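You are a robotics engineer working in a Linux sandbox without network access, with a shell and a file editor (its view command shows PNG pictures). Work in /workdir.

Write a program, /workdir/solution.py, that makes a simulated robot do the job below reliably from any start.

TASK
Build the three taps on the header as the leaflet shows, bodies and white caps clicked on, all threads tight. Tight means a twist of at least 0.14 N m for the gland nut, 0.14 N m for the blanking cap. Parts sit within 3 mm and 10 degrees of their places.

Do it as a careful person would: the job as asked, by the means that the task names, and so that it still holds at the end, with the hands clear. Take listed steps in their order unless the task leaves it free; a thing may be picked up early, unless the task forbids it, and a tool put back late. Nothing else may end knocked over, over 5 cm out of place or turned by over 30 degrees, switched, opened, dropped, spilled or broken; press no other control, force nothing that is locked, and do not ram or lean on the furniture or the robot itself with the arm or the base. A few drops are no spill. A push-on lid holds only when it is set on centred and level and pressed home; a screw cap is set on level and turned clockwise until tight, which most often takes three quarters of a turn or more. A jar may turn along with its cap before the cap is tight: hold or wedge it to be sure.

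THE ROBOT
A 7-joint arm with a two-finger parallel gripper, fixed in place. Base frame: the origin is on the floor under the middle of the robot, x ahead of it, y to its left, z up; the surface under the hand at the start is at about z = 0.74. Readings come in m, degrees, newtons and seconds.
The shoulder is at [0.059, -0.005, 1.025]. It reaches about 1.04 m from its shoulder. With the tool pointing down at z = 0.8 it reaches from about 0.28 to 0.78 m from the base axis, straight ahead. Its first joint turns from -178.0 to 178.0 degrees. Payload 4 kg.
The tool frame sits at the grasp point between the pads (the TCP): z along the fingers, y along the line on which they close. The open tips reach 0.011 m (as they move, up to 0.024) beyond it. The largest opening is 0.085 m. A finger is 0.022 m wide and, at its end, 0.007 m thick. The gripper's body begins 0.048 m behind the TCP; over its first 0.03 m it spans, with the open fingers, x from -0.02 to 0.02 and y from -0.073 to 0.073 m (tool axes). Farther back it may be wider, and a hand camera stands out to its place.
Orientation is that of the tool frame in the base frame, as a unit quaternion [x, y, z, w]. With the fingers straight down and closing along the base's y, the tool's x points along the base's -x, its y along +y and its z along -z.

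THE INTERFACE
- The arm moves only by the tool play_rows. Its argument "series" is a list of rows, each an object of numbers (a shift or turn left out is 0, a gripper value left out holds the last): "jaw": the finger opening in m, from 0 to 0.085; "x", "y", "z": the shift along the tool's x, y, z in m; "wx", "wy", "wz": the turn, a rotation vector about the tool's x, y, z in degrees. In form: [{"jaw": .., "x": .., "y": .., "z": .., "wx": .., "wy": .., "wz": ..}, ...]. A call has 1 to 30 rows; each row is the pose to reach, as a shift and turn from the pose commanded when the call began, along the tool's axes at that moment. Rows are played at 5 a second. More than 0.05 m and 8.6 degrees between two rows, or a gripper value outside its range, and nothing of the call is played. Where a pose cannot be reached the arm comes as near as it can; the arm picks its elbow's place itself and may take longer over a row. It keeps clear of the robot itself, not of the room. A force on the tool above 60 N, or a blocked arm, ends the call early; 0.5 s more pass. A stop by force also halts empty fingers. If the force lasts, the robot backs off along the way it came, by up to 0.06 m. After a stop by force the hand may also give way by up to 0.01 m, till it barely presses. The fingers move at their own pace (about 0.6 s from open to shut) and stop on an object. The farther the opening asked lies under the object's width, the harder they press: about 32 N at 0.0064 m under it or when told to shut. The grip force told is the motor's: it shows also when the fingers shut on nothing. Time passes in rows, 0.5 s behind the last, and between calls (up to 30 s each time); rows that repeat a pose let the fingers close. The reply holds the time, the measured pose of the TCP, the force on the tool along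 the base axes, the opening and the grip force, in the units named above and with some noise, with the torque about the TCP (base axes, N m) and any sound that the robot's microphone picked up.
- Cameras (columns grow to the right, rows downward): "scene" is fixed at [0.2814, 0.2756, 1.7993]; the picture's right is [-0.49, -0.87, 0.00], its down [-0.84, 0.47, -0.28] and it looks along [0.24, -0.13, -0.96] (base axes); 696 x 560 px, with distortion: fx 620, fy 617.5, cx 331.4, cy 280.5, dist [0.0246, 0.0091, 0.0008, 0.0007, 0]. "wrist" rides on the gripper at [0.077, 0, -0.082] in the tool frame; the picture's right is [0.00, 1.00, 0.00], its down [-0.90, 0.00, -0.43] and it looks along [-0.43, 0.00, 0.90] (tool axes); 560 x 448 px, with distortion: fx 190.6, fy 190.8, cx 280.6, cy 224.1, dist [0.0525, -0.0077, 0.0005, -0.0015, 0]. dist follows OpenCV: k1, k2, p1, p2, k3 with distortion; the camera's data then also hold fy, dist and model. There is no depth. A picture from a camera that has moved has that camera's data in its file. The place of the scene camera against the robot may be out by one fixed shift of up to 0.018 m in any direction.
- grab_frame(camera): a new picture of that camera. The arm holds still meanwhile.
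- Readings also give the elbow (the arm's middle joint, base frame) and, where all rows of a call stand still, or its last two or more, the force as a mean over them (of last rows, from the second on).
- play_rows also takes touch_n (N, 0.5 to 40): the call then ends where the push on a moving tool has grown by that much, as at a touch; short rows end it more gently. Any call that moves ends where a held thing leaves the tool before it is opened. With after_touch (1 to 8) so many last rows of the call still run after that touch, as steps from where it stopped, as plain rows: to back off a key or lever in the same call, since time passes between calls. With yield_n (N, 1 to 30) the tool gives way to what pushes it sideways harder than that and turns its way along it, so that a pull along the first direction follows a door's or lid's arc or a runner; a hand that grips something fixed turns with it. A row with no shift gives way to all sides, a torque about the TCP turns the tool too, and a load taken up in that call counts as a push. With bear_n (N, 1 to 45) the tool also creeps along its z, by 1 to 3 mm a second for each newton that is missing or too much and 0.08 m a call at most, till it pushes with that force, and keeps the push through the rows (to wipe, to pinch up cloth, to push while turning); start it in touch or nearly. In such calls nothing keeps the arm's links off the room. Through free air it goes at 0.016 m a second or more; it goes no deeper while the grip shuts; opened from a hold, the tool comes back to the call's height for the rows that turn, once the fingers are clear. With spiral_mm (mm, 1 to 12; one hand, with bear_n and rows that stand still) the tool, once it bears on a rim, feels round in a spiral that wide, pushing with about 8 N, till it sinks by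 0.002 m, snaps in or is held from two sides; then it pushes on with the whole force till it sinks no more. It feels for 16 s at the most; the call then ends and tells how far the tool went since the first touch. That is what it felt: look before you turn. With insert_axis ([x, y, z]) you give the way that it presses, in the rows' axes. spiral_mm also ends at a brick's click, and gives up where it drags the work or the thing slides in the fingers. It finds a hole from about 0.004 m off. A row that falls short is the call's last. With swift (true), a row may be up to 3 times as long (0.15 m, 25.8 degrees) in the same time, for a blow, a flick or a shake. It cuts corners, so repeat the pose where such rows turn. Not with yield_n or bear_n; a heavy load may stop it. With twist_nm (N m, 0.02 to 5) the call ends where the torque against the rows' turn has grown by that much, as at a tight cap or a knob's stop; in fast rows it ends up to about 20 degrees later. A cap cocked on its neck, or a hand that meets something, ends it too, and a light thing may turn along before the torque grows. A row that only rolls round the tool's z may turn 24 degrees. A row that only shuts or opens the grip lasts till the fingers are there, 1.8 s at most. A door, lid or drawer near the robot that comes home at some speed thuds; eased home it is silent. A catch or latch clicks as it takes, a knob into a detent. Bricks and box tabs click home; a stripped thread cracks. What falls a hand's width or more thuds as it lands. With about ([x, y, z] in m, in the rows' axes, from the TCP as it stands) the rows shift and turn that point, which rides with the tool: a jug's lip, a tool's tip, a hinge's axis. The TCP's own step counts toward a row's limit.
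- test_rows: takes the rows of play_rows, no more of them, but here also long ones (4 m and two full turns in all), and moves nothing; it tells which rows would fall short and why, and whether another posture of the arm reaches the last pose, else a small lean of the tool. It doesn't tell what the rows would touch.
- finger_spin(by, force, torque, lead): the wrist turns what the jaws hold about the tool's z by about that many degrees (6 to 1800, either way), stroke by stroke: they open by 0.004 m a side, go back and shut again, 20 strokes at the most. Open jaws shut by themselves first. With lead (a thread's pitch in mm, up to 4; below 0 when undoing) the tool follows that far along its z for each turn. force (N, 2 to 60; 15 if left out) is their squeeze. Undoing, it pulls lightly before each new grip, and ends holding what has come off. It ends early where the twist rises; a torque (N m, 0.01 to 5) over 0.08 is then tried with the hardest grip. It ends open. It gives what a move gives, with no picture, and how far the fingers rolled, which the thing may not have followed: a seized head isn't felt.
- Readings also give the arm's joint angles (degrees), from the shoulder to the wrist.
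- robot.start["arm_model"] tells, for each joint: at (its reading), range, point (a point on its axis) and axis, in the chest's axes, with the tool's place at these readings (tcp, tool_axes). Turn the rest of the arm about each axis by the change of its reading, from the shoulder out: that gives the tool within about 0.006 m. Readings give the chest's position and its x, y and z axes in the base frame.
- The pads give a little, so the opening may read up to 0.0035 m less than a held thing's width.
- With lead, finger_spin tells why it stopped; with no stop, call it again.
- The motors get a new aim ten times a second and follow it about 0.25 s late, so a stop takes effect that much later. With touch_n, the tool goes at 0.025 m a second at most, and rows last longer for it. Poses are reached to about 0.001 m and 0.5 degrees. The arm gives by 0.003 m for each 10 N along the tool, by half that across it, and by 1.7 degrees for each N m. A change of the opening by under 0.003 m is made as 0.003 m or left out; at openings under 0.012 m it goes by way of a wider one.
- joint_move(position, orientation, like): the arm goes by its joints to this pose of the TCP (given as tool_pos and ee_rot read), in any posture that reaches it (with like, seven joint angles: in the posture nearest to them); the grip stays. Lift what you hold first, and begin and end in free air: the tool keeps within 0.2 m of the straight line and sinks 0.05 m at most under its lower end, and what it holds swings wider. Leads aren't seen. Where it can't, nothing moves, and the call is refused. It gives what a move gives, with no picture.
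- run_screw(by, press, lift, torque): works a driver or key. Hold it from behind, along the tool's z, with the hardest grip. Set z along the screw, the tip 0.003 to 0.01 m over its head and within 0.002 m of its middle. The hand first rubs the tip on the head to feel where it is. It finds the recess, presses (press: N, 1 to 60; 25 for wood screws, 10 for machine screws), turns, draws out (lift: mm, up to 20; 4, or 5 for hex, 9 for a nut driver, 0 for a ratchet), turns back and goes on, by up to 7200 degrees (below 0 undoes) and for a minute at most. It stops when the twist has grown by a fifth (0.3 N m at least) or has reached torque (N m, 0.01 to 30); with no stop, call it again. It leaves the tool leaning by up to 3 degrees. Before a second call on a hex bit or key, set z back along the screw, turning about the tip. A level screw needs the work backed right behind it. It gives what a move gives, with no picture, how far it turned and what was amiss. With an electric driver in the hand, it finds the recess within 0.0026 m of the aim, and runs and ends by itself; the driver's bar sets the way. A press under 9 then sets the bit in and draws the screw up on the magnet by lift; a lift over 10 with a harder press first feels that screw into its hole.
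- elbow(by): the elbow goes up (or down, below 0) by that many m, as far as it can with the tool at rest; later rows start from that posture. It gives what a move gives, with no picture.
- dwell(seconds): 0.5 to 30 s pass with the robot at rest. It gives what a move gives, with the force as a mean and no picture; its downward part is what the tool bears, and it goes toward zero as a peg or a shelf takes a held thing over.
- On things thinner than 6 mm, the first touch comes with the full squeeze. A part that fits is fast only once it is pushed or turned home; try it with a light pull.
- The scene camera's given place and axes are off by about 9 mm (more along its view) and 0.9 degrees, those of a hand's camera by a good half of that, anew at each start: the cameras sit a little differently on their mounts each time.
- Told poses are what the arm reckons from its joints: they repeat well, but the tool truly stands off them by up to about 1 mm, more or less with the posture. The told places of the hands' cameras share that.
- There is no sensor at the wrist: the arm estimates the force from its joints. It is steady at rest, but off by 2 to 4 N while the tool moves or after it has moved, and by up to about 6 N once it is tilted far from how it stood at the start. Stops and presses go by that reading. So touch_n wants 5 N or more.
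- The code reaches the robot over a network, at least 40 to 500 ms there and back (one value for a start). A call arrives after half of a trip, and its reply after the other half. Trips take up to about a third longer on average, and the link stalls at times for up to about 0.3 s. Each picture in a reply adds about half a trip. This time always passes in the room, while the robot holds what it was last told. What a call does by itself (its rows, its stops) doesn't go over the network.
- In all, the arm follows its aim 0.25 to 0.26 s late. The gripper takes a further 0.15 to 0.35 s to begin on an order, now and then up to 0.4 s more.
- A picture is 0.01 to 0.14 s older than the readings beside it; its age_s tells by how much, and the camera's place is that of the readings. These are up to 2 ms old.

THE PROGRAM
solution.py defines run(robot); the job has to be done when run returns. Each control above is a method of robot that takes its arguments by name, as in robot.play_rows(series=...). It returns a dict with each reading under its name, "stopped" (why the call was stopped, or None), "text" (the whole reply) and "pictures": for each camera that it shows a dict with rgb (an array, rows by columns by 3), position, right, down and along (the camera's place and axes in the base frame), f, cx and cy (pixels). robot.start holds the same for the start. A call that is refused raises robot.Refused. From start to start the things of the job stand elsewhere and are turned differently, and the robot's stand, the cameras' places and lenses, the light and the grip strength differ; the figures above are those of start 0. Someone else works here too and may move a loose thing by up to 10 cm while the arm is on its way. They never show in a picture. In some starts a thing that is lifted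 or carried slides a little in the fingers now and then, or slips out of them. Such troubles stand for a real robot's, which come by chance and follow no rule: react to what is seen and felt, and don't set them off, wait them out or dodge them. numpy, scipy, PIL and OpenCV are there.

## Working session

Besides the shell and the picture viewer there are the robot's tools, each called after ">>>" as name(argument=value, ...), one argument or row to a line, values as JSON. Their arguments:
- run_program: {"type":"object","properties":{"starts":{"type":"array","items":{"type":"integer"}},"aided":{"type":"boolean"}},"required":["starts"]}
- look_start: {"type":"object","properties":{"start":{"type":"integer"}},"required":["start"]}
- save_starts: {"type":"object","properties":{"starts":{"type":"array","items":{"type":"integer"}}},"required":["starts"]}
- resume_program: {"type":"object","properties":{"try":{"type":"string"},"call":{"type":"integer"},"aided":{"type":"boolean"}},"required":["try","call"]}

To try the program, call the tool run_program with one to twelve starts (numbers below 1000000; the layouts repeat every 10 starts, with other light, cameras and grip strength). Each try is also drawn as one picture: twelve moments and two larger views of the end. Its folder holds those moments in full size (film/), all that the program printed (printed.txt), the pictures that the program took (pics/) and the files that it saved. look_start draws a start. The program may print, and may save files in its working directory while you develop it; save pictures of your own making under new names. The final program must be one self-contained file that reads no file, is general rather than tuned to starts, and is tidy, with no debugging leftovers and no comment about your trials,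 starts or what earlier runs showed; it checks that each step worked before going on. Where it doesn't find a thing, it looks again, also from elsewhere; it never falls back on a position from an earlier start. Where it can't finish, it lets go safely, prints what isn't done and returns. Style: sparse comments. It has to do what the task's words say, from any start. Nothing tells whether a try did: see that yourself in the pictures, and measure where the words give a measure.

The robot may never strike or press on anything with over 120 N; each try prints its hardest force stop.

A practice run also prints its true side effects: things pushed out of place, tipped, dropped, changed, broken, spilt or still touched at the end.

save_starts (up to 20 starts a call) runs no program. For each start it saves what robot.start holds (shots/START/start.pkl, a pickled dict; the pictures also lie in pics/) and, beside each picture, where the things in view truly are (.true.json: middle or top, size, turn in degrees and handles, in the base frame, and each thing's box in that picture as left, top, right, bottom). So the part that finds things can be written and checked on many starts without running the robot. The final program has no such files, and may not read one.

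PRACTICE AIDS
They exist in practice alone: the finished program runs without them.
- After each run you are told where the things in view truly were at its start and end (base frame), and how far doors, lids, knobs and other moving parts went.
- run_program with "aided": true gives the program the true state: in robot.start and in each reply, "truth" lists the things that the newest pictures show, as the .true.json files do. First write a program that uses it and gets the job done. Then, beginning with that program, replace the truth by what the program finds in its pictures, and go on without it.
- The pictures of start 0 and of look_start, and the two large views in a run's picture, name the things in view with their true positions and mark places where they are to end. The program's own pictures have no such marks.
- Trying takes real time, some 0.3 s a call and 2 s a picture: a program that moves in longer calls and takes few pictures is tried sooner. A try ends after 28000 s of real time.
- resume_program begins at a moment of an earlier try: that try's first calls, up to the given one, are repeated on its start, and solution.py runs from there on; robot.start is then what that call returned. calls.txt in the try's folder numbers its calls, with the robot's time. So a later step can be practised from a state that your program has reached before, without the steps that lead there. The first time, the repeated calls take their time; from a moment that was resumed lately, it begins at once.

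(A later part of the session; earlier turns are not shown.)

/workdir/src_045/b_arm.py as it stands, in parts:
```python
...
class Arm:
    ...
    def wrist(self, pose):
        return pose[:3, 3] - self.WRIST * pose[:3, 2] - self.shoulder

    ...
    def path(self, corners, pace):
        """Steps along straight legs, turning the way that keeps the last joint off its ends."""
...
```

View /tmp/ends046b.png

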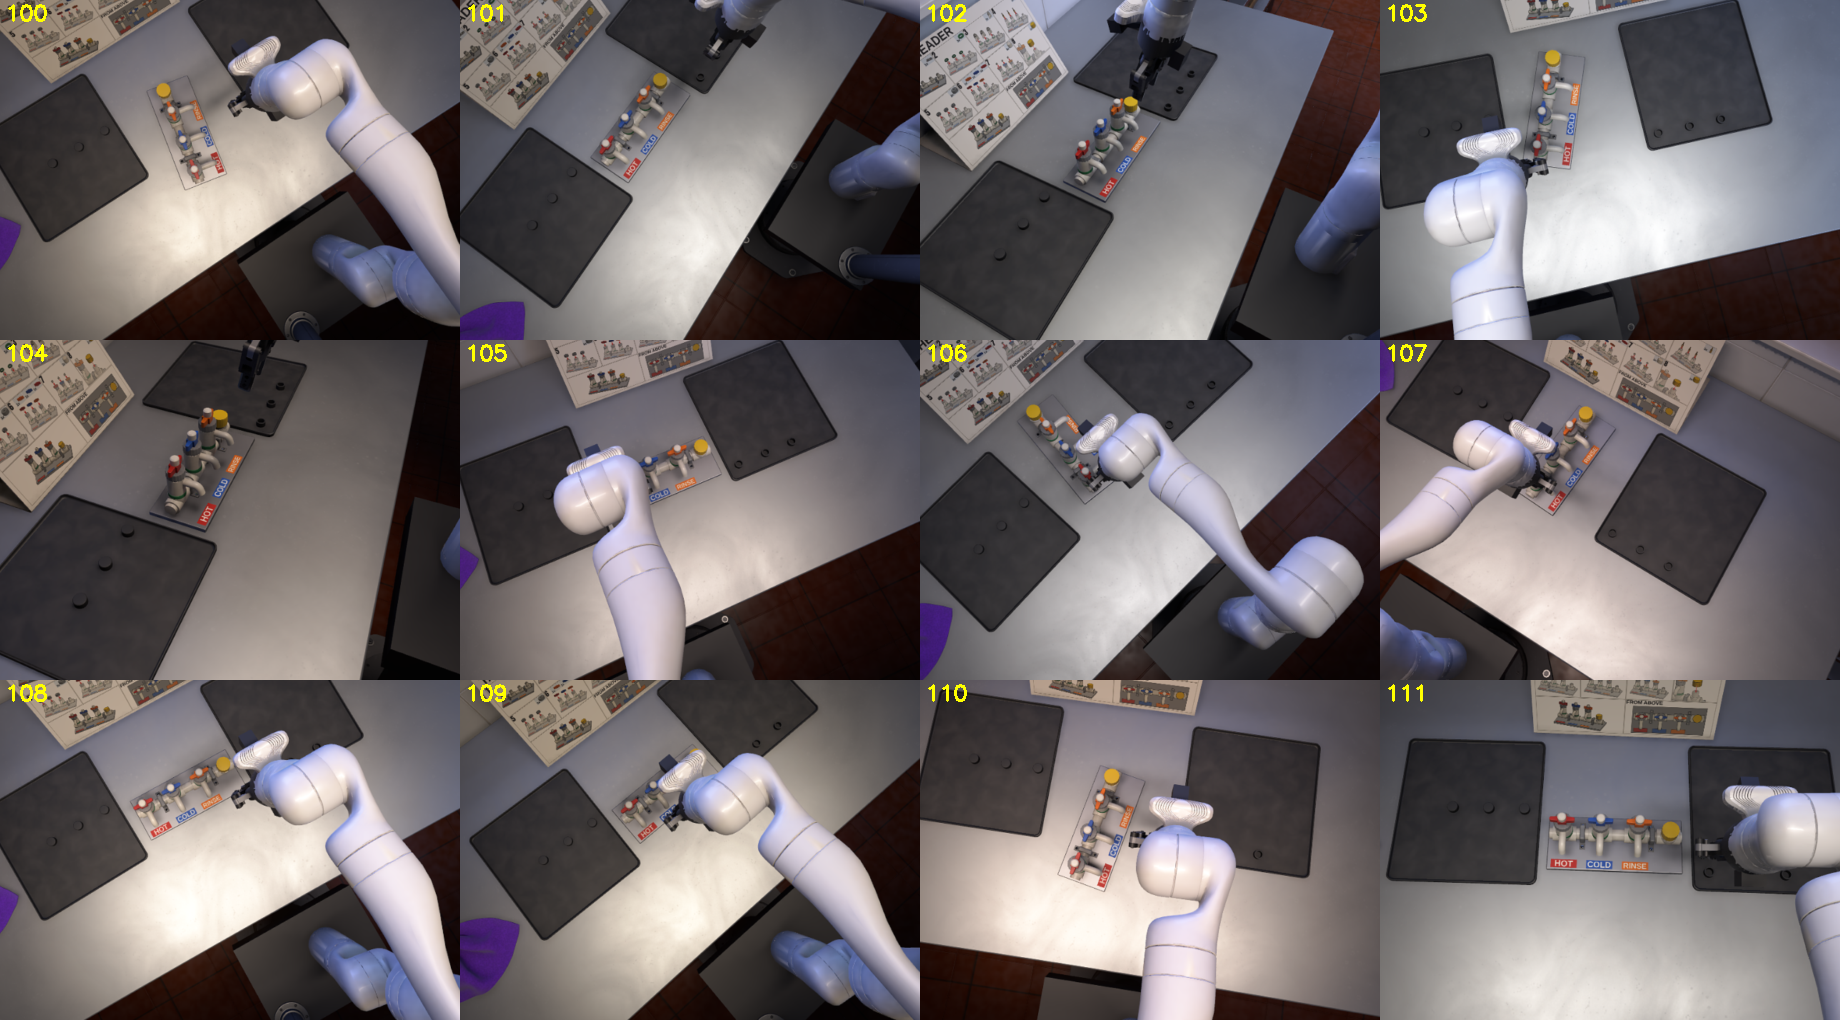

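>>> run_program(
  starts=[112,113,114,115,116,117,118,119,120,121,122,123],
)

```text
start 112: the program ran to its end; ended at 1347 s after 666 calls; force stops 0; side effects: none; picture: runs/047_start112/film.png
truly, at the start (base frame, m): tap header middle [0.575, -0.03, 0.775], turned -90.0 degrees; outlet seal middle [0.517, 0.331, 0.748], turned -89.0 degrees; tap spindle middle [0.52, -0.23, 0.772], turned -90.0 degrees; red wing handle middle [0.776, -0.135, 0.747], turned -153.0 degrees; outlet seal middle [0.519, 0.251, 0.748], turned -89.0 degrees; tap spindle middle [0.52, -0.31, 0.772], turned -90.0 degrees; blue wing handle middle [0.721, -0.271, 0.751], turned 19.0 degrees; outlet seal middle [0.521, 0.171, 0.748], turned -89.0 degrees; tap spindle middle [0.52, -0.39, 0.772], turned -90.0 degrees; orange wing handle middle [0.791, -0.223, 0.751], turned 12.0 degrees; tap body middle [0.684, 0.37, 0.769], turned 42.0 degrees; gland nut middle [0.699, -0.383, 0.752], turned 76.0 degrees; handle cap middle [0.785, -0.291, 0.751], turned -139.0 degrees; tap body middle [0.604, 0.261, 0.769], turned 21.0 degrees; gland nut middle [0.65, -0.317, 0.752], turned -173.0 degrees; handle cap middle [0.695, -0.141, 0.747], turned 158.0 degrees
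truly, at the end (base frame, m): tap header middle [0.575, -0.03, 0.775], turned -90.0 degrees; outlet seal middle [0.59, 0.002, 0.79], turned -144.0 degrees; red wing handle middle [0.59, 0.078, 0.856], turned 90.0 degrees; outlet seal middle [0.59, -0.074, 0.79], turned -145.0 degrees; blue wing handle middle [0.59, 0.002, 0.856], turned -90.0 degrees; outlet seal middle [0.59, 0.078, 0.79], turned -109.0 degrees; orange wing handle middle [0.59, -0.074, 0.856], turned -90.0 degrees; tap body middle [0.569, 0.078, 0.819], turned -90.0 degrees; gland nut middle [0.59, 0.002, 0.841], turned 46.0 degrees; handle cap middle [0.59, 0.078, 0.871], turned 161.0 degrees; tap body middle [0.569, 0.001, 0.819], turned -86.0 degrees; gland nut middle [0.59, 0.078, 0.841], turned -157.0 degrees; handle cap middle [0.59, 0.002, 0.871], turned -173.0 degrees; tap body middle [0.569, -0.074, 0.819], turned -90.0 degrees; gland nut middle [0.59, -0.074, 0.841], turned 115.0 degrees; handle cap middle [0.59, -0.074, 0.871], turned -172.0 degrees
blue handle on the COLD outlet: the blue handle is no longer there
The three taps are built and the spare outlet is capped.

start 113: the program ran to its end; ended at 1446 s after 656 calls; force stops 0; side effects: none; picture: runs/047_start113/film.png
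truly, at the start (base frame, m): tap header middle [0.636, -0.09, 0.775], turned -20.0 degrees; outlet seal middle [0.524, 0.238, 0.748], turned -91.0 degrees; tap spindle middle [0.52, -0.33, 0.772], turned -90.0 degrees; red wing handle middle [0.69, -0.237, 0.747], turned 98.0 degrees; outlet seal middle [0.522, 0.158, 0.748], turned -91.0 degrees; tap spindle middle [0.52, -0.41, 0.772], turned -90.0 degrees; blue wing handle middle [0.74, -0.442, 0.751], turned 27.0 degrees; outlet seal middle [0.52, 0.078, 0.748], turned -91.0 degrees; tap spindle middle [0.52, -0.49, 0.772], turned -90.0 degrees; orange wing handle middle [0.636, -0.48, 0.751], turned 123.0 degrees; tap body middle [0.713, 0.268, 0.769], turned -148.0 degrees; gland nut middle [0.747, -0.317, 0.752], turned -95.0 degrees; handle cap middle [0.75, -0.253, 0.747], turned -102.0 degrees; tap body middle [0.625, 0.16, 0.769], turned -11.0 degrees; gland nut middle [0.58, -0.41, 0.752], turned -90.0 degrees; handle cap middle [0.58, -0.348, 0.751], turned -110.0 degrees
truly, at the end (base frame, m): tap header middle [0.636, -0.09, 0.775], turned -20.0 degrees; outlet seal middle [0.611, -0.065, 0.79], turned -120.0 degrees; red wing handle middle [0.54, -0.039, 0.856], turned 160.0 degrees; outlet seal middle [0.683, -0.091, 0.79], turned -118.0 degrees; blue wing handle middle [0.611, -0.065, 0.856], turned -20.0 degrees; orange wing handle middle [0.683, -0.091, 0.856], turned 160.0 degrees; tap body middle [0.533, -0.059, 0.819], turned -18.0 degrees; gland nut middle [0.683, -0.091, 0.841], turned -24.0 degrees; handle cap middle [0.611, -0.065, 0.871], turned -92.0 degrees; tap body middle [0.604, -0.085, 0.819], turned -20.0 degrees; gland nut middle [0.611, -0.065, 0.841], turned -65.0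 degrees; handle cap middle [0.683, -0.091, 0.871], turned -84.0 degrees; tap body middle [0.675, -0.11, 0.819], turned -22.0 degrees; gland nut middle [0.54, -0.039, 0.841], turned 65.0 degrees; handle cap middle [0.54, -0.039, 0.871], turned 135.0 degrees; blanking cap middle [0.747, -0.114, 0.805], turned 165.0 degrees
The three taps are built and the spare outlet is capped.

start 114: the program ran to its end; ended at 1642 s after 685 calls; force stops 0; side effects: none; picture: runs/047_start114/film.png
truly, at the start (base frame, m): tap header middle [0.575, -0.03, 0.775], turned -90.0 degrees; outlet seal middle [0.525, 0.332, 0.748], turned -90.0 degrees; tap spindle middle [0.52, -0.23, 0.772], turned -90.0 degrees; red wing handle middle [0.679, -0.398, 0.751], turned -106.0 degrees; outlet seal middle [0.525, 0.252, 0.748], turned -90.0 degrees; tap spindle middle [0.52, -0.31, 0.772], turned -90.0 degrees; blue wing handle middle [0.58, -0.324, 0.751], turned -86.0 degrees; outlet seal middle [0.525, 0.172, 0.748], turned -90.0 degrees; tap spindle middle [0.52, -0.39, 0.772], turned -90.0 degrees; orange wing handle middle [0.609, -0.401, 0.751], turned 115.0 degrees; tap body middle [0.703, 0.342, 0.769], turned -59.0 degrees; gland nut middle [0.734, -0.147, 0.748], turned 83.0 degrees; handle cap middle [0.659, -0.244, 0.751], turned -78.0 degrees; tap body middle [0.601, 0.246, 0.769], turned -75.0 degrees; gland nut middle [0.727, -0.086, 0.748], turned 134.0 degrees; handle cap middle [0.754, -0.403, 0.751], turned -78.0 degrees
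truly, at the end (base frame, m): tap header middle [0.575, -0.03, 0.775], turned -90.0 degrees; red wing handle middle [0.59, 0.078, 0.856], turned -90.0 degrees; outlet seal middle [0.591, 0.078, 0.79], turned -153.0 degrees; blue wing handle middle [0.59, 0.002, 0.856], turned -90.0 degrees; outlet seal middle [0.59, -0.074, 0.79], turned -109.0 degrees; orange wing handle middle [0.59, -0.074, 0.856], turned 90.0 degrees; tap body middle [0.569, 0.079, 0.819], turned -91.0 degrees; gland nut middle [0.59, 0.002, 0.841], turned 83.0 degrees; handle cap middle [0.59, -0.073, 0.872], turned -49.0 degrees; tap body middle [0.569, 0.001, 0.819], turned -87.0 degrees; gland nut middle [0.59, -0.074, 0.841], turned 16.0 degrees; handle cap middle [0.59, 0.078, 0.871], turned -123.0 degrees; tap body middle [0.569, -0.073, 0.819], turned -91.0 degrees; gland nut middle [0.59, 0.078, 0.841], turned 173.0 degrees; handle cap middle [0.59, 0.002, 0.871], turned -9.0 degrees; blanking cap middle [0.59, -0.142, 0.805], turned -120.0 degrees
gland nut on the RINSE outlet: the gland nut is no longer there
The three taps are built and the spare outlet is capped.

start 115: the program ran to its end; ended at 1408 s after 772 calls; force stops 0; side effects: none; picture: runs/047_start115/film.png
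truly, at the start (base frame, m): tap header middle [0.573, -0.132, 0.775], turned -90.0 degrees; outlet seal middle [0.521, 0.251, 0.748], turned -91.0 degrees; tap spindle middle [0.52, -0.33, 0.772], turned -90.0 degrees; red wing handle middle [0.764, -0.484, 0.751], turned 162.0 degrees; outlet seal middle [0.52, 0.171, 0.748], turned -91.0 degrees; tap spindle middle [0.52, -0.41, 0.772], turned -90.0 degrees; blue wing handle middle [0.703, -0.251, 0.747], turned 153.0 degrees; outlet seal middle [0.519, 0.091, 0.748], turned -91.0 degrees; tap spindle middle [0.52, -0.49, 0.772], turned -90.0 degrees; orange wing handle middle [0.638, -0.404, 0.751], turned 82.0 degrees; tap body middle [0.722, 0.13, 0.769], turned 16.0 degrees; gland nut middle [0.767, -0.39, 0.752], turned -173.0 degrees; handle cap middle [0.704, -0.184, 0.747], turned -103.0 degrees; tap body middle [0.596, 0.158, 0.769], turned -127.0 degrees; gland nut middle [0.67, -0.334, 0.752], turned -1.0 degrees; handle cap middle [0.74, -0.435, 0.751], turned -123.0 degrees
truly, at the end (base frame, m): tap header middle [0.573, -0.132, 0.775], turned -90.0 degrees; outlet seal middle [0.588, -0.024, 0.79], turned -145.0 degrees; red wing handle middle [0.588, -0.024, 0.856], turned 90.0 degrees; outlet seal middle [0.588, -0.176, 0.79], turned -149.0 degrees; blue wing handle middle [0.588, -0.1, 0.856], turned 90.0 degrees; outlet seal middle [0.588, -0.1, 0.79], turned -114.0 degrees; orange wing handle middle [0.588, -0.176, 0.856], turned 90.0 degrees; tap body middle [0.567, -0.024, 0.819], turned -90.0 degrees; gland nut middle [0.588, -0.024, 0.841], turned 127.0 degrees; handle cap middle [0.588, -0.176, 0.871], turned -103.0 degrees; tap body middle [0.567, -0.1, 0.819], turned -90.0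 degrees; gland nut middle [0.588, -0.1, 0.841], turned 14.0 degrees; handle cap middle [0.588, -0.024, 0.871], turned -168.0 degrees; tap body middle [0.567, -0.176, 0.819], turned -91.0 degrees; gland nut middle [0.588, -0.176, 0.841], turned -75.0 degrees; handle cap middle [0.588, -0.1, 0.871], turned 119.0 degrees
The three taps are built and the spare outlet is capped.

start 116: the program ran to its end; ended at 1385 s after 707 calls; force stops 0; side effects: none; picture: runs/047_start116/film.png
truly, at the start (base frame, m): tap header middle [0.659, 0.003, 0.775], turned -5.0 degrees; outlet seal middle [0.495, 0.335, 0.748], turned -87.0 degrees; tap spindle middle [0.52, -0.23, 0.772], turned -90.0 degrees; red wing handle middle [0.751, -0.115, 0.747], turned 115.0 degrees; outlet seal middle [0.5, 0.256, 0.748], turned -87.0 degrees; tap spindle middle [0.52, -0.31, 0.772], turned -90.0 degrees; blue wing handle middle [0.734, -0.339, 0.751], turned 121.0 degrees; outlet seal middle [0.505, 0.176, 0.748], turned -87.0 degrees; tap spindle middle [0.52, -0.39, 0.772], turned -90.0 degrees; orange wing handle middle [0.64, -0.23, 0.751], turned -90.0 degrees; tap body middle [0.632, 0.365, 0.769], turned 75.0 degrees; gland nut middle [0.58, -0.23, 0.752], turned -90.0 degrees; handle cap middle [0.7, -0.143, 0.747], turned -148.0 degrees; tap body middle [0.605, 0.225, 0.77], turned 164.0 degrees; gland nut middle [0.636, -0.391, 0.752], turned -122.0 degrees; handle cap middle [0.586, -0.32, 0.751], turned 131.0 degrees
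truly, at the end (base frame, m): tap header middle [0.659, 0.003, 0.775], turned -5.0 degrees; outlet seal middle [0.628, 0.021, 0.79], turned -135.0 degrees; red wing handle middle [0.553, 0.027, 0.856], turned 174.0 degrees; blue wing handle middle [0.628, 0.021, 0.856], turned 175.0 degrees; outlet seal middle [0.703, 0.014, 0.79], turned 175.0 degrees; orange wing handle middle [0.704, 0.015, 0.856], turned -5.0 degrees; tap body middle [0.627, 0.0, 0.819], turned -1.0 degrees; gland nut middle [0.704, 0.014, 0.841], turned -20.0 degrees; handle cap middle [0.704, 0.015, 0.871], turned -139.0 degrees; tap body middle [0.703, -0.007, 0.819], turned -2.0 degrees; gland nut middle [0.628, 0.021, 0.841], turned -83.0 degrees; handle cap middle [0.628, 0.021, 0.871], turned 171.0 degrees; tap body middle [0.55, 0.006, 0.819], turned -5.0 degrees; gland nut middle [0.552, 0.027, 0.841], turned 18.0 degrees; handle cap middle [0.552, 0.027, 0.871], turned 162.0 degrees; blanking cap middle [0.771, 0.009, 0.805], turned -171.0 degrees
seal on the HOT outlet: the seal is no longer there
The three taps are built and the spare outlet is capped.

start 117: the program ran to its end; ended at 1369 s after 581 calls; force stops 0; side effects: none; picture: runs/047_start117/film.png
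truly, at the start (base frame, m): tap header middle [0.628, 0.024, 0.775], turned -3.0 degrees; outlet seal middle [0.517, 0.375, 0.748], turned -88.0 degrees; tap spindle middle [0.52, -0.18, 0.772], turned -90.0 degrees; red wing handle middle [0.684, -0.33, 0.751], turned -90.0 degrees; outlet seal middle [0.52, 0.295, 0.748], turned -88.0 degrees; tap spindle middle [0.52, -0.26, 0.772], turned -90.0 degrees; blue wing handle middle [0.739, -0.262, 0.751], turned 110.0 degrees; outlet seal middle [0.523, 0.215, 0.748], turned -88.0 degrees; tap spindle middle [0.52, -0.34, 0.772], turned -90.0 degrees; orange wing handle middle [0.715, -0.194, 0.751], turned 14.0 degrees; tap body middle [0.607, 0.443, 0.769], turned -100.0 degrees; gland nut middle [0.635, -0.341, 0.752], turned 71.0 degrees; handle cap middle [0.794, -0.336, 0.751], turned -26.0 degrees; tap body middle [0.72, 0.369, 0.769], turned 94.0 degrees; gland nut middle [0.58, -0.26, 0.752], turned -90.0 degrees; handle cap middle [0.606, -0.207, 0.751], turned -2.0 degrees
truly, at the end (base frame, m): tap header middle [0.628, 0.024, 0.775], turned -3.0 degrees; outlet seal middle [0.522, 0.045, 0.79], turned -50.0 degrees; red wing handle middle [0.522, 0.045, 0.856], turned -3.0 degrees; outlet seal middle [0.673, 0.036, 0.79], turned -132.0 degrees; blue wing handle middle [0.597, 0.041, 0.856], turned 177.0 degrees; outlet seal middle [0.598, 0.04, 0.79], turned -178.0 degrees; orange wing handle middle [0.673, 0.037, 0.856], turned -3.0 degrees; tap body middle [0.596, 0.02, 0.819], turned -4.0 degrees; gland nut middle [0.597, 0.041, 0.841], turned 113.0 degrees; handle cap middle [0.673, 0.037, 0.872], turned -29.0 degrees; tap body middle [0.522, 0.024, 0.819], turned 2.0 degrees; gland nut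 middle [0.521, 0.045, 0.841], turned -63.0 degrees; handle cap middle [0.521, 0.045, 0.871], turned 11.0 degrees; tap body middle [0.672, 0.016, 0.819], turned -4.0 degrees; gland nut middle [0.673, 0.037, 0.841], turned 147.0 degrees; handle cap middle [0.597, 0.041, 0.871], turned 71.0 degrees
The three taps are built and the spare outlet is capped.

start 118: the program ran to its end; ended at 1333 s after 670 calls; force stops 0; side effects: none; picture: runs/047_start118/film.png
truly, at the start (base frame, m): tap header middle [0.575, 0.12, 0.775], turned -90.0 degrees; outlet seal middle [0.515, 0.488, 0.748], turned -88.0 degrees; tap spindle middle [0.52, -0.08, 0.772], turned -90.0 degrees; red wing handle middle [0.725, -0.134, 0.751], turned -82.0 degrees; outlet seal middle [0.518, 0.408, 0.748], turned -88.0 degrees; tap spindle middle [0.52, -0.16, 0.772], turned -90.0 degrees; blue wing handle middle [0.685, 0.051, 0.747], turned -74.0 degrees; outlet seal middle [0.522, 0.328, 0.748], turned -88.0 degrees; tap spindle middle [0.52, -0.24, 0.772], turned -90.0 degrees; orange wing handle middle [0.788, -0.102, 0.751], turned 73.0 degrees; tap body middle [0.601, 0.51, 0.77], turned 58.0 degrees; gland nut middle [0.605, -0.137, 0.752], turned 63.0 degrees; handle cap middle [0.728, 0.041, 0.747], turned -48.0 degrees; tap body middle [0.746, 0.498, 0.769], turned 62.0 degrees; gland nut middle [0.683, -0.211, 0.752], turned -179.0 degrees; handle cap middle [0.791, 0.046, 0.747], turned 25.0 degrees
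truly, at the end (base frame, m): tap header middle [0.575, 0.12, 0.775], turned -90.0 degrees; outlet seal middle [0.591, 0.152, 0.79], turned -142.0 degrees; red wing handle middle [0.59, 0.228, 0.856], turned -91.0 degrees; outlet seal middle [0.59, 0.228, 0.79], turned -144.0 degrees; blue wing handle middle [0.59, 0.152, 0.856], turned -90.0 degrees; outlet seal middle [0.59, 0.076, 0.79], turned 94.0 degrees; orange wing handle middle [0.591, 0.076, 0.856], turned 90.0 degrees; tap body middle [0.569, 0.152, 0.819], turned -90.0 degrees; gland nut middle [0.59, 0.152, 0.841], turned 93.0 degrees; handle cap middle [0.591, 0.076, 0.872], turned -49.0 degrees; tap body middle [0.569, 0.228, 0.819], turned -90.0 degrees; gland nut middle [0.59, 0.076, 0.841], turned -149.0 degrees; handle cap middle [0.59, 0.152, 0.871], turned -67.0 degrees; tap body middle [0.569, 0.076, 0.819], turned -90.0 degrees; gland nut middle [0.59, 0.228, 0.841], turned -34.0 degrees; handle cap middle [0.59, 0.228, 0.871], turned 134.0 degrees
The three taps are built and the spare outlet is capped.

start 119: the program ran to its end; ended at 1443 s after 659 calls; force stops 0; side effects: none; picture: runs/047_start119/film.png
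truly, at the start (base frame, m): tap header middle [0.575, -0.03, 0.775], turned -90.0 degrees; outlet seal middle [0.521, 0.34, 0.748], turned -92.0 degrees; tap spindle middle [0.52, -0.23, 0.772], turned -90.0 degrees; red wing handle middle [0.79, -0.272, 0.751], turned 140.0 degrees; outlet seal middle [0.519, 0.26, 0.748], turned -92.0 degrees; tap spindle middle [0.52, -0.31, 0.772], turned -90.0 degrees; blue wing handle middle [0.711, -0.32, 0.751], turned 176.0 degrees; outlet seal middle [0.516, 0.18, 0.748], turned -92.0 degrees; tap spindle middle [0.52, -0.39, 0.772], turned -90.0 degrees; orange wing handle middle [0.574, -0.311, 0.751], turned 37.0 degrees; tap body middle [0.654, 0.378, 0.769], turned 6.0 degrees; gland nut middle [0.698, -0.129, 0.748], turned 6.0 degrees; handle cap middle [0.751, -0.124, 0.747], turned -176.0 degrees; tap body middle [0.751, 0.217, 0.769], turned 130.0 degrees; gland nut middle [0.786, -0.363, 0.752], turned -166.0 degrees; handle cap middle [0.785, -0.12, 0.747], turned -176.0 degrees
truly, at the end (base frame, m): tap header middle [0.575, -0.03, 0.775], turned -90.0 degrees; outlet seal middle [0.59, 0.002, 0.79], turned -151.0 degrees; red wing handle middle [0.59, 0.078, 0.856], turned 89.0 degrees; outlet seal middle [0.591, 0.078, 0.79], turned -149.0 degrees; blue wing handle middle [0.59, 0.002, 0.856], turned 90.0 degrees; outlet seal middle [0.59, -0.074, 0.79], turned -114.0 degrees; orange wing handle middle [0.59, -0.074, 0.856], turned 90.0 degrees; tap body middle [0.569, 0.078, 0.819], turned -90.0 degrees; gland nut middle [0.59, -0.074, 0.841], turned 6.0 degrees; handle cap middle [0.59, -0.074, 0.871], turned 168.0 degrees; tap body middle [0.569, 0.002, 0.819], turned -90.0 degrees; gland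 nut middle [0.59, 0.078, 0.841], turned 118.0 degrees; handle cap middle [0.59, 0.078, 0.871], turned 120.0 degrees; tap body middle [0.569, -0.074, 0.819], turned -90.0 degrees; gland nut middle [0.59, 0.002, 0.841], turned 19.0 degrees; handle cap middle [0.59, 0.002, 0.871], turned -176.0 degrees
The three taps are built and the spare outlet is capped.

start 120: the program ran to its end; ended at 1448 s after 706 calls; force stops 0; side effects: none; picture: runs/047_start120/film.png
truly, at the start (base frame, m): tap header middle [0.529, 0.141, 0.775], turned -11.0 degrees; outlet seal middle [0.525, 0.482, 0.748], turned -90.0 degrees; tap spindle middle [0.52, -0.08, 0.772], turned -90.0 degrees; red wing handle middle [0.787, -0.116, 0.751], turned 153.0 degrees; outlet seal middle [0.525, 0.402, 0.748], turned -90.0 degrees; tap spindle middle [0.52, -0.16, 0.772], turned -90.0 degrees; blue wing handle middle [0.646, -0.201, 0.751], turned 22.0 degrees; outlet seal middle [0.525, 0.322, 0.748], turned -90.0 degrees; tap spindle middle [0.52, -0.24, 0.772], turned -90.0 degrees; orange wing handle middle [0.706, -0.082, 0.751], turned 165.0 degrees; tap body middle [0.746, 0.341, 0.769], turned 66.0 degrees; gland nut middle [0.796, 0.009, 0.748], turned -120.0 degrees; handle cap middle [0.65, -0.135, 0.751], turned -168.0 degrees; tap body middle [0.592, 0.551, 0.769], turned 89.0 degrees; gland nut middle [0.794, -0.186, 0.752], turned 148.0 degrees; handle cap middle [0.718, -0.036, 0.747], turned 170.0 degrees
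truly, at the end (base frame, m): tap header middle [0.529, 0.141, 0.775], turned -11.0 degrees; outlet seal middle [0.5, 0.163, 0.79], turned -12.0 degrees; red wing handle middle [0.426, 0.178, 0.856], turned 169.0 degrees; outlet seal middle [0.426, 0.177, 0.79], turned -77.0 degrees; blue wing handle middle [0.501, 0.162, 0.856], turned -12.0 degrees; outlet seal middle [0.575, 0.147, 0.79], turned -168.0 degrees; orange wing handle middle [0.576, 0.148, 0.856], turned 169.0 degrees; tap body middle [0.422, 0.157, 0.819], turned -12.0 degrees; gland nut middle [0.501, 0.162, 0.841], turned -101.0 degrees; handle cap middle [0.426, 0.178, 0.871], turned -135.0 degrees; tap body middle [0.571, 0.127, 0.819], turned -12.0 degrees; gland nut middle [0.426, 0.177, 0.841], turned 136.0 degrees; handle cap middle [0.575, 0.147, 0.871], turned -112.0 degrees; tap body middle [0.497, 0.142, 0.819], turned -11.0 degrees; gland nut middle [0.575, 0.147, 0.841], turned -50.0 degrees; handle cap middle [0.501, 0.162, 0.871], turned 45.0 degrees
seal on the COLD outlet: it does not go on
The three taps are built and the spare outlet is capped.

start 121: the program ran to its end; ended at 1270 s after 614 calls; force stops 0; side effects: none; picture: runs/047_start121/film.png
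truly, at the start (base frame, m): tap header middle [0.575, 0.17, 0.775], turned -90.0 degrees; outlet seal middle [0.525, 0.532, 0.748], turned -90.0 degrees; tap spindle middle [0.52, -0.03, 0.772], turned -90.0 degrees; red wing handle middle [0.701, 0.056, 0.747], turned 64.0 degrees; outlet seal middle [0.525, 0.452, 0.748], turned -90.0 degrees; tap spindle middle [0.52, -0.11, 0.772], turned -90.0 degrees; blue wing handle middle [0.757, -0.122, 0.751], turned 173.0 degrees; outlet seal middle [0.525, 0.372, 0.748], turned -90.0 degrees; tap spindle middle [0.52, -0.19, 0.772], turned -90.0 degrees; orange wing handle middle [0.639, -0.106, 0.751], turned 142.0 degrees; tap body middle [0.557, 0.603, 0.769], turned -129.0 degrees; gland nut middle [0.617, -0.2, 0.752], turned 177.0 degrees; handle cap middle [0.769, 0.015, 0.747], turned 23.0 degrees; tap body middle [0.722, 0.564, 0.769], turned -7.0 degrees; gland nut middle [0.694, -0.181, 0.752], turned -142.0 degrees; handle cap middle [0.77, -0.074, 0.751], turned 62.0 degrees
truly, at the end (base frame, m): tap header middle [0.575, 0.17, 0.775], turned -90.0 degrees; outlet seal middle [0.59, 0.203, 0.79], turned -135.0 degrees; red wing handle middle [0.59, 0.278, 0.856], turned 89.0 degrees; outlet seal middle [0.591, 0.278, 0.79], turned -130.0 degrees; blue wing handle middle [0.589, 0.202, 0.856], turned 90.0 degrees; outlet seal middle [0.59, 0.126, 0.79], turned -111.0 degrees; orange wing handle middle [0.59, 0.126, 0.856], turned 90.0 degrees; tap body middle [0.569, 0.202, 0.819], turned -90.0 degrees; gland nut middle [0.59, 0.278, 0.841], turned -138.0 degrees; handle cap middle [0.59, 0.202, 0.871], turned 38.0 degrees; tap body middle [0.569, 0.279, 0.819], turned -91.0 degrees; gland nut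 middle [0.59, 0.126, 0.841], turned -112.0 degrees; handle cap middle [0.59, 0.278, 0.871], turned 61.0 degrees; tap body middle [0.569, 0.126, 0.819], turned -90.0 degrees; gland nut middle [0.59, 0.202, 0.841], turned 8.0 degrees; handle cap middle [0.59, 0.126, 0.871], turned -3.0 degrees
The three taps are built and the spare outlet is capped.

start 122: the program ran to its end; ended at 1538 s after 758 calls; force stops 0; side effects: none; picture: runs/047_start122/film.png
truly, at the start (base frame, m): tap header middle [0.575, -0.03, 0.775], turned -90.0 degrees; outlet seal middle [0.517, 0.331, 0.748], turned -89.0 degrees; tap spindle middle [0.52, -0.23, 0.772], turned -90.0 degrees; red wing handle middle [0.776, -0.135, 0.747], turned -153.0 degrees; outlet seal middle [0.519, 0.251, 0.748], turned -89.0 degrees; tap spindle middle [0.52, -0.31, 0.772], turned -90.0 degrees; blue wing handle middle [0.721, -0.271, 0.751], turned 19.0 degrees; outlet seal middle [0.521, 0.171, 0.748], turned -89.0 degrees; tap spindle middle [0.52, -0.39, 0.772], turned -90.0 degrees; orange wing handle middle [0.791, -0.223, 0.751], turned 12.0 degrees; tap body middle [0.684, 0.37, 0.769], turned 42.0 degrees; gland nut middle [0.699, -0.383, 0.752], turned 76.0 degrees; handle cap middle [0.785, -0.291, 0.751], turned -139.0 degrees; tap body middle [0.604, 0.261, 0.769], turned 21.0 degrees; gland nut middle [0.65, -0.317, 0.752], turned -173.0 degrees; handle cap middle [0.695, -0.141, 0.747], turned 158.0 degrees
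truly, at the end (base frame, m): tap header middle [0.575, -0.03, 0.775], turned -90.0 degrees; outlet seal middle [0.59, -0.074, 0.79], turned -135.0 degrees; red wing handle middle [0.59, 0.078, 0.856], turned 90.0 degrees; outlet seal middle [0.59, 0.079, 0.79], turned -139.0 degrees; blue wing handle middle [0.59, 0.002, 0.856], turned -91.0 degrees; outlet seal middle [0.589, 0.002, 0.79], turned -90.0 degrees; orange wing handle middle [0.59, -0.074, 0.856], turned -90.0 degrees; tap body middle [0.569, 0.078, 0.819], turned -89.0 degrees; gland nut middle [0.59, -0.074, 0.841], turned 46.0 degrees; handle cap middle [0.59, 0.078, 0.871], turned 161.0 degrees; tap body middle [0.569, 0.002, 0.819], turned -90.0 degrees; gland nut middle [0.59, 0.078, 0.841], turned -143.0 degrees; handle cap middle [0.59, -0.074, 0.871], turned 21.0 degrees; tap body middle [0.569, -0.074, 0.819], turned -91.0 degrees; gland nut middle [0.59, 0.002, 0.841], turned 115.0 degrees; handle cap middle [0.59, 0.002, 0.871], turned 8.0 degrees
seal on the COLD outlet: the seal is no longer there
white cap on the COLD outlet: the white cap is no longer there
white cap on the RINSE outlet: something is in the way of the fingers
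The three taps are built and the spare outlet is capped.

start 123: the program ran to its end; ended at 1510 s after 743 calls; force stops 1, the hardest at 60 N; side effects: none; picture: runs/047_start123/film.png
truly, at the start (base frame, m): tap header middle [0.636, -0.09, 0.775], turned -20.0 degrees; outlet seal middle [0.524, 0.238, 0.748], turned -91.0 degrees; tap spindle middle [0.52, -0.33, 0.772], turned -90.0 degrees; red wing handle middle [0.69, -0.237, 0.747], turned 98.0 degrees; outlet seal middle [0.522, 0.158, 0.748], turned -91.0 degrees; tap spindle middle [0.52, -0.41, 0.772], turned -90.0 degrees; blue wing handle middle [0.74, -0.442, 0.751], turned 27.0 degrees; outlet seal middle [0.52, 0.078, 0.748], turned -91.0 degrees; tap spindle middle [0.52, -0.49, 0.772], turned -90.0 degrees; orange wing handle middle [0.636, -0.48, 0.751], turned 123.0 degrees; tap body middle [0.713, 0.268, 0.769], turned -148.0 degrees; gland nut middle [0.747, -0.317, 0.752], turned -95.0 degrees; handle cap middle [0.75, -0.253, 0.747], turned -102.0 degrees; tap body middle [0.625, 0.16, 0.769], turned -11.0 degrees; gland nut middle [0.58, -0.41, 0.752], turned -90.0 degrees; handle cap middle [0.58, -0.348, 0.751], turned -110.0 degrees
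truly, at the end (base frame, m): tap header middle [0.636, -0.09, 0.775], turned -20.0 degrees; outlet seal middle [0.682, -0.09, 0.79], turned -122.0 degrees; red wing handle middle [0.54, -0.039, 0.856], turned 161.0 degrees; outlet seal middle [0.612, -0.064, 0.79], turned -95.0 degrees; blue wing handle middle [0.611, -0.064, 0.856], turned -20.0 degrees; orange wing handle middle [0.683, -0.09, 0.856], turned 160.0 degrees; tap body middle [0.534, -0.059, 0.819], turned -16.0 degrees; gland nut middle [0.683, -0.09, 0.841], turned -40.0 degrees; handle cap middle [0.54, -0.039, 0.871], turned -91.0 degrees; tap body middle [0.604, -0.084, 0.819], turned -20.0 degrees; gland nut middle [0.611, -0.065, 0.841], turned -65.0 degrees; handle cap middle [0.611, -0.064, 0.871], turned 144.0 degrees; tap body middle [0.675, -0.11, 0.819], turned -22.0 degrees; gland nut middle [0.54, -0.039, 0.841], turned -158.0 degrees; handle cap middle [0.683, -0.09, 0.871], turned 134.0 degrees; blanking cap middle [0.747, -0.114, 0.805], turned 165.0 degrees
body on the RINSE outlet: it is not on the outlet
body on the RINSE outlet: the arm fell short of its aim
body on the RINSE outlet: stopped in row 6: the force on the tool passed its limit at 60 N (the readings are from after the stop); the commanded pose is now the measured one
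white cap on the COLD outlet: the white cap is no longer there
The three taps are built and the spare outlet is capped.
```

```bash
cd /workdir && python3 - <<'E'
import glob, cv2, numpy as np, os
num=lambda p:int(os.path.basename(p).split('_')[0])
rows=[]
for s in (113,114,116,123):
    fs=sorted(glob.glob(f'/workdir/runs/047_start{s}/pics/*wrist.png'),key=num)[-5:]
    r=[]
    for f in fs:
        im=cv2.imread(f)[40:280,130:430]
        im=cv2.resize(im,None,fx=1.3,fy=1.3,interpolation=cv2.INTER_CUBIC)
        cv2.putText(im,f'{s}/{num(f)}',(5,20),0,0.6,(0,255,255),2)
        r.append(im)
    rows.append(np.hstack(r))
cv2.imwrite('/tmp/seal047.png',np.vstack(rows))
ims=[]
for s in range(112,124):
    f=sorted(glob.glob(f'/workdir/runs/047_start{s}/film/*.png'))[-1]
    im=cv2.imread(f)[60:460,100:560].copy()
    cv2.putText(im,str(s),(5,20),0,0.7,(0,255,255),2)
    ims.append(im)
cv2.imwrite('/tmp/ends047.png',np.vstack([np.hstack(ims[i:i+4]) for i in range(0,12,4)]))
E
grep -n -i -E "60 N|limit|short" runs/047_start123/calls.txt | cut -c1-300 | head; head -5 runs/047_start123/calls.txt | cut -c1-300
```

```text
1 1.1 s dwell
2 9.2 s joint_move
3 12.7 s play_rows
4 12.8 s grab_frame
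5 15.0 s play_rows
```

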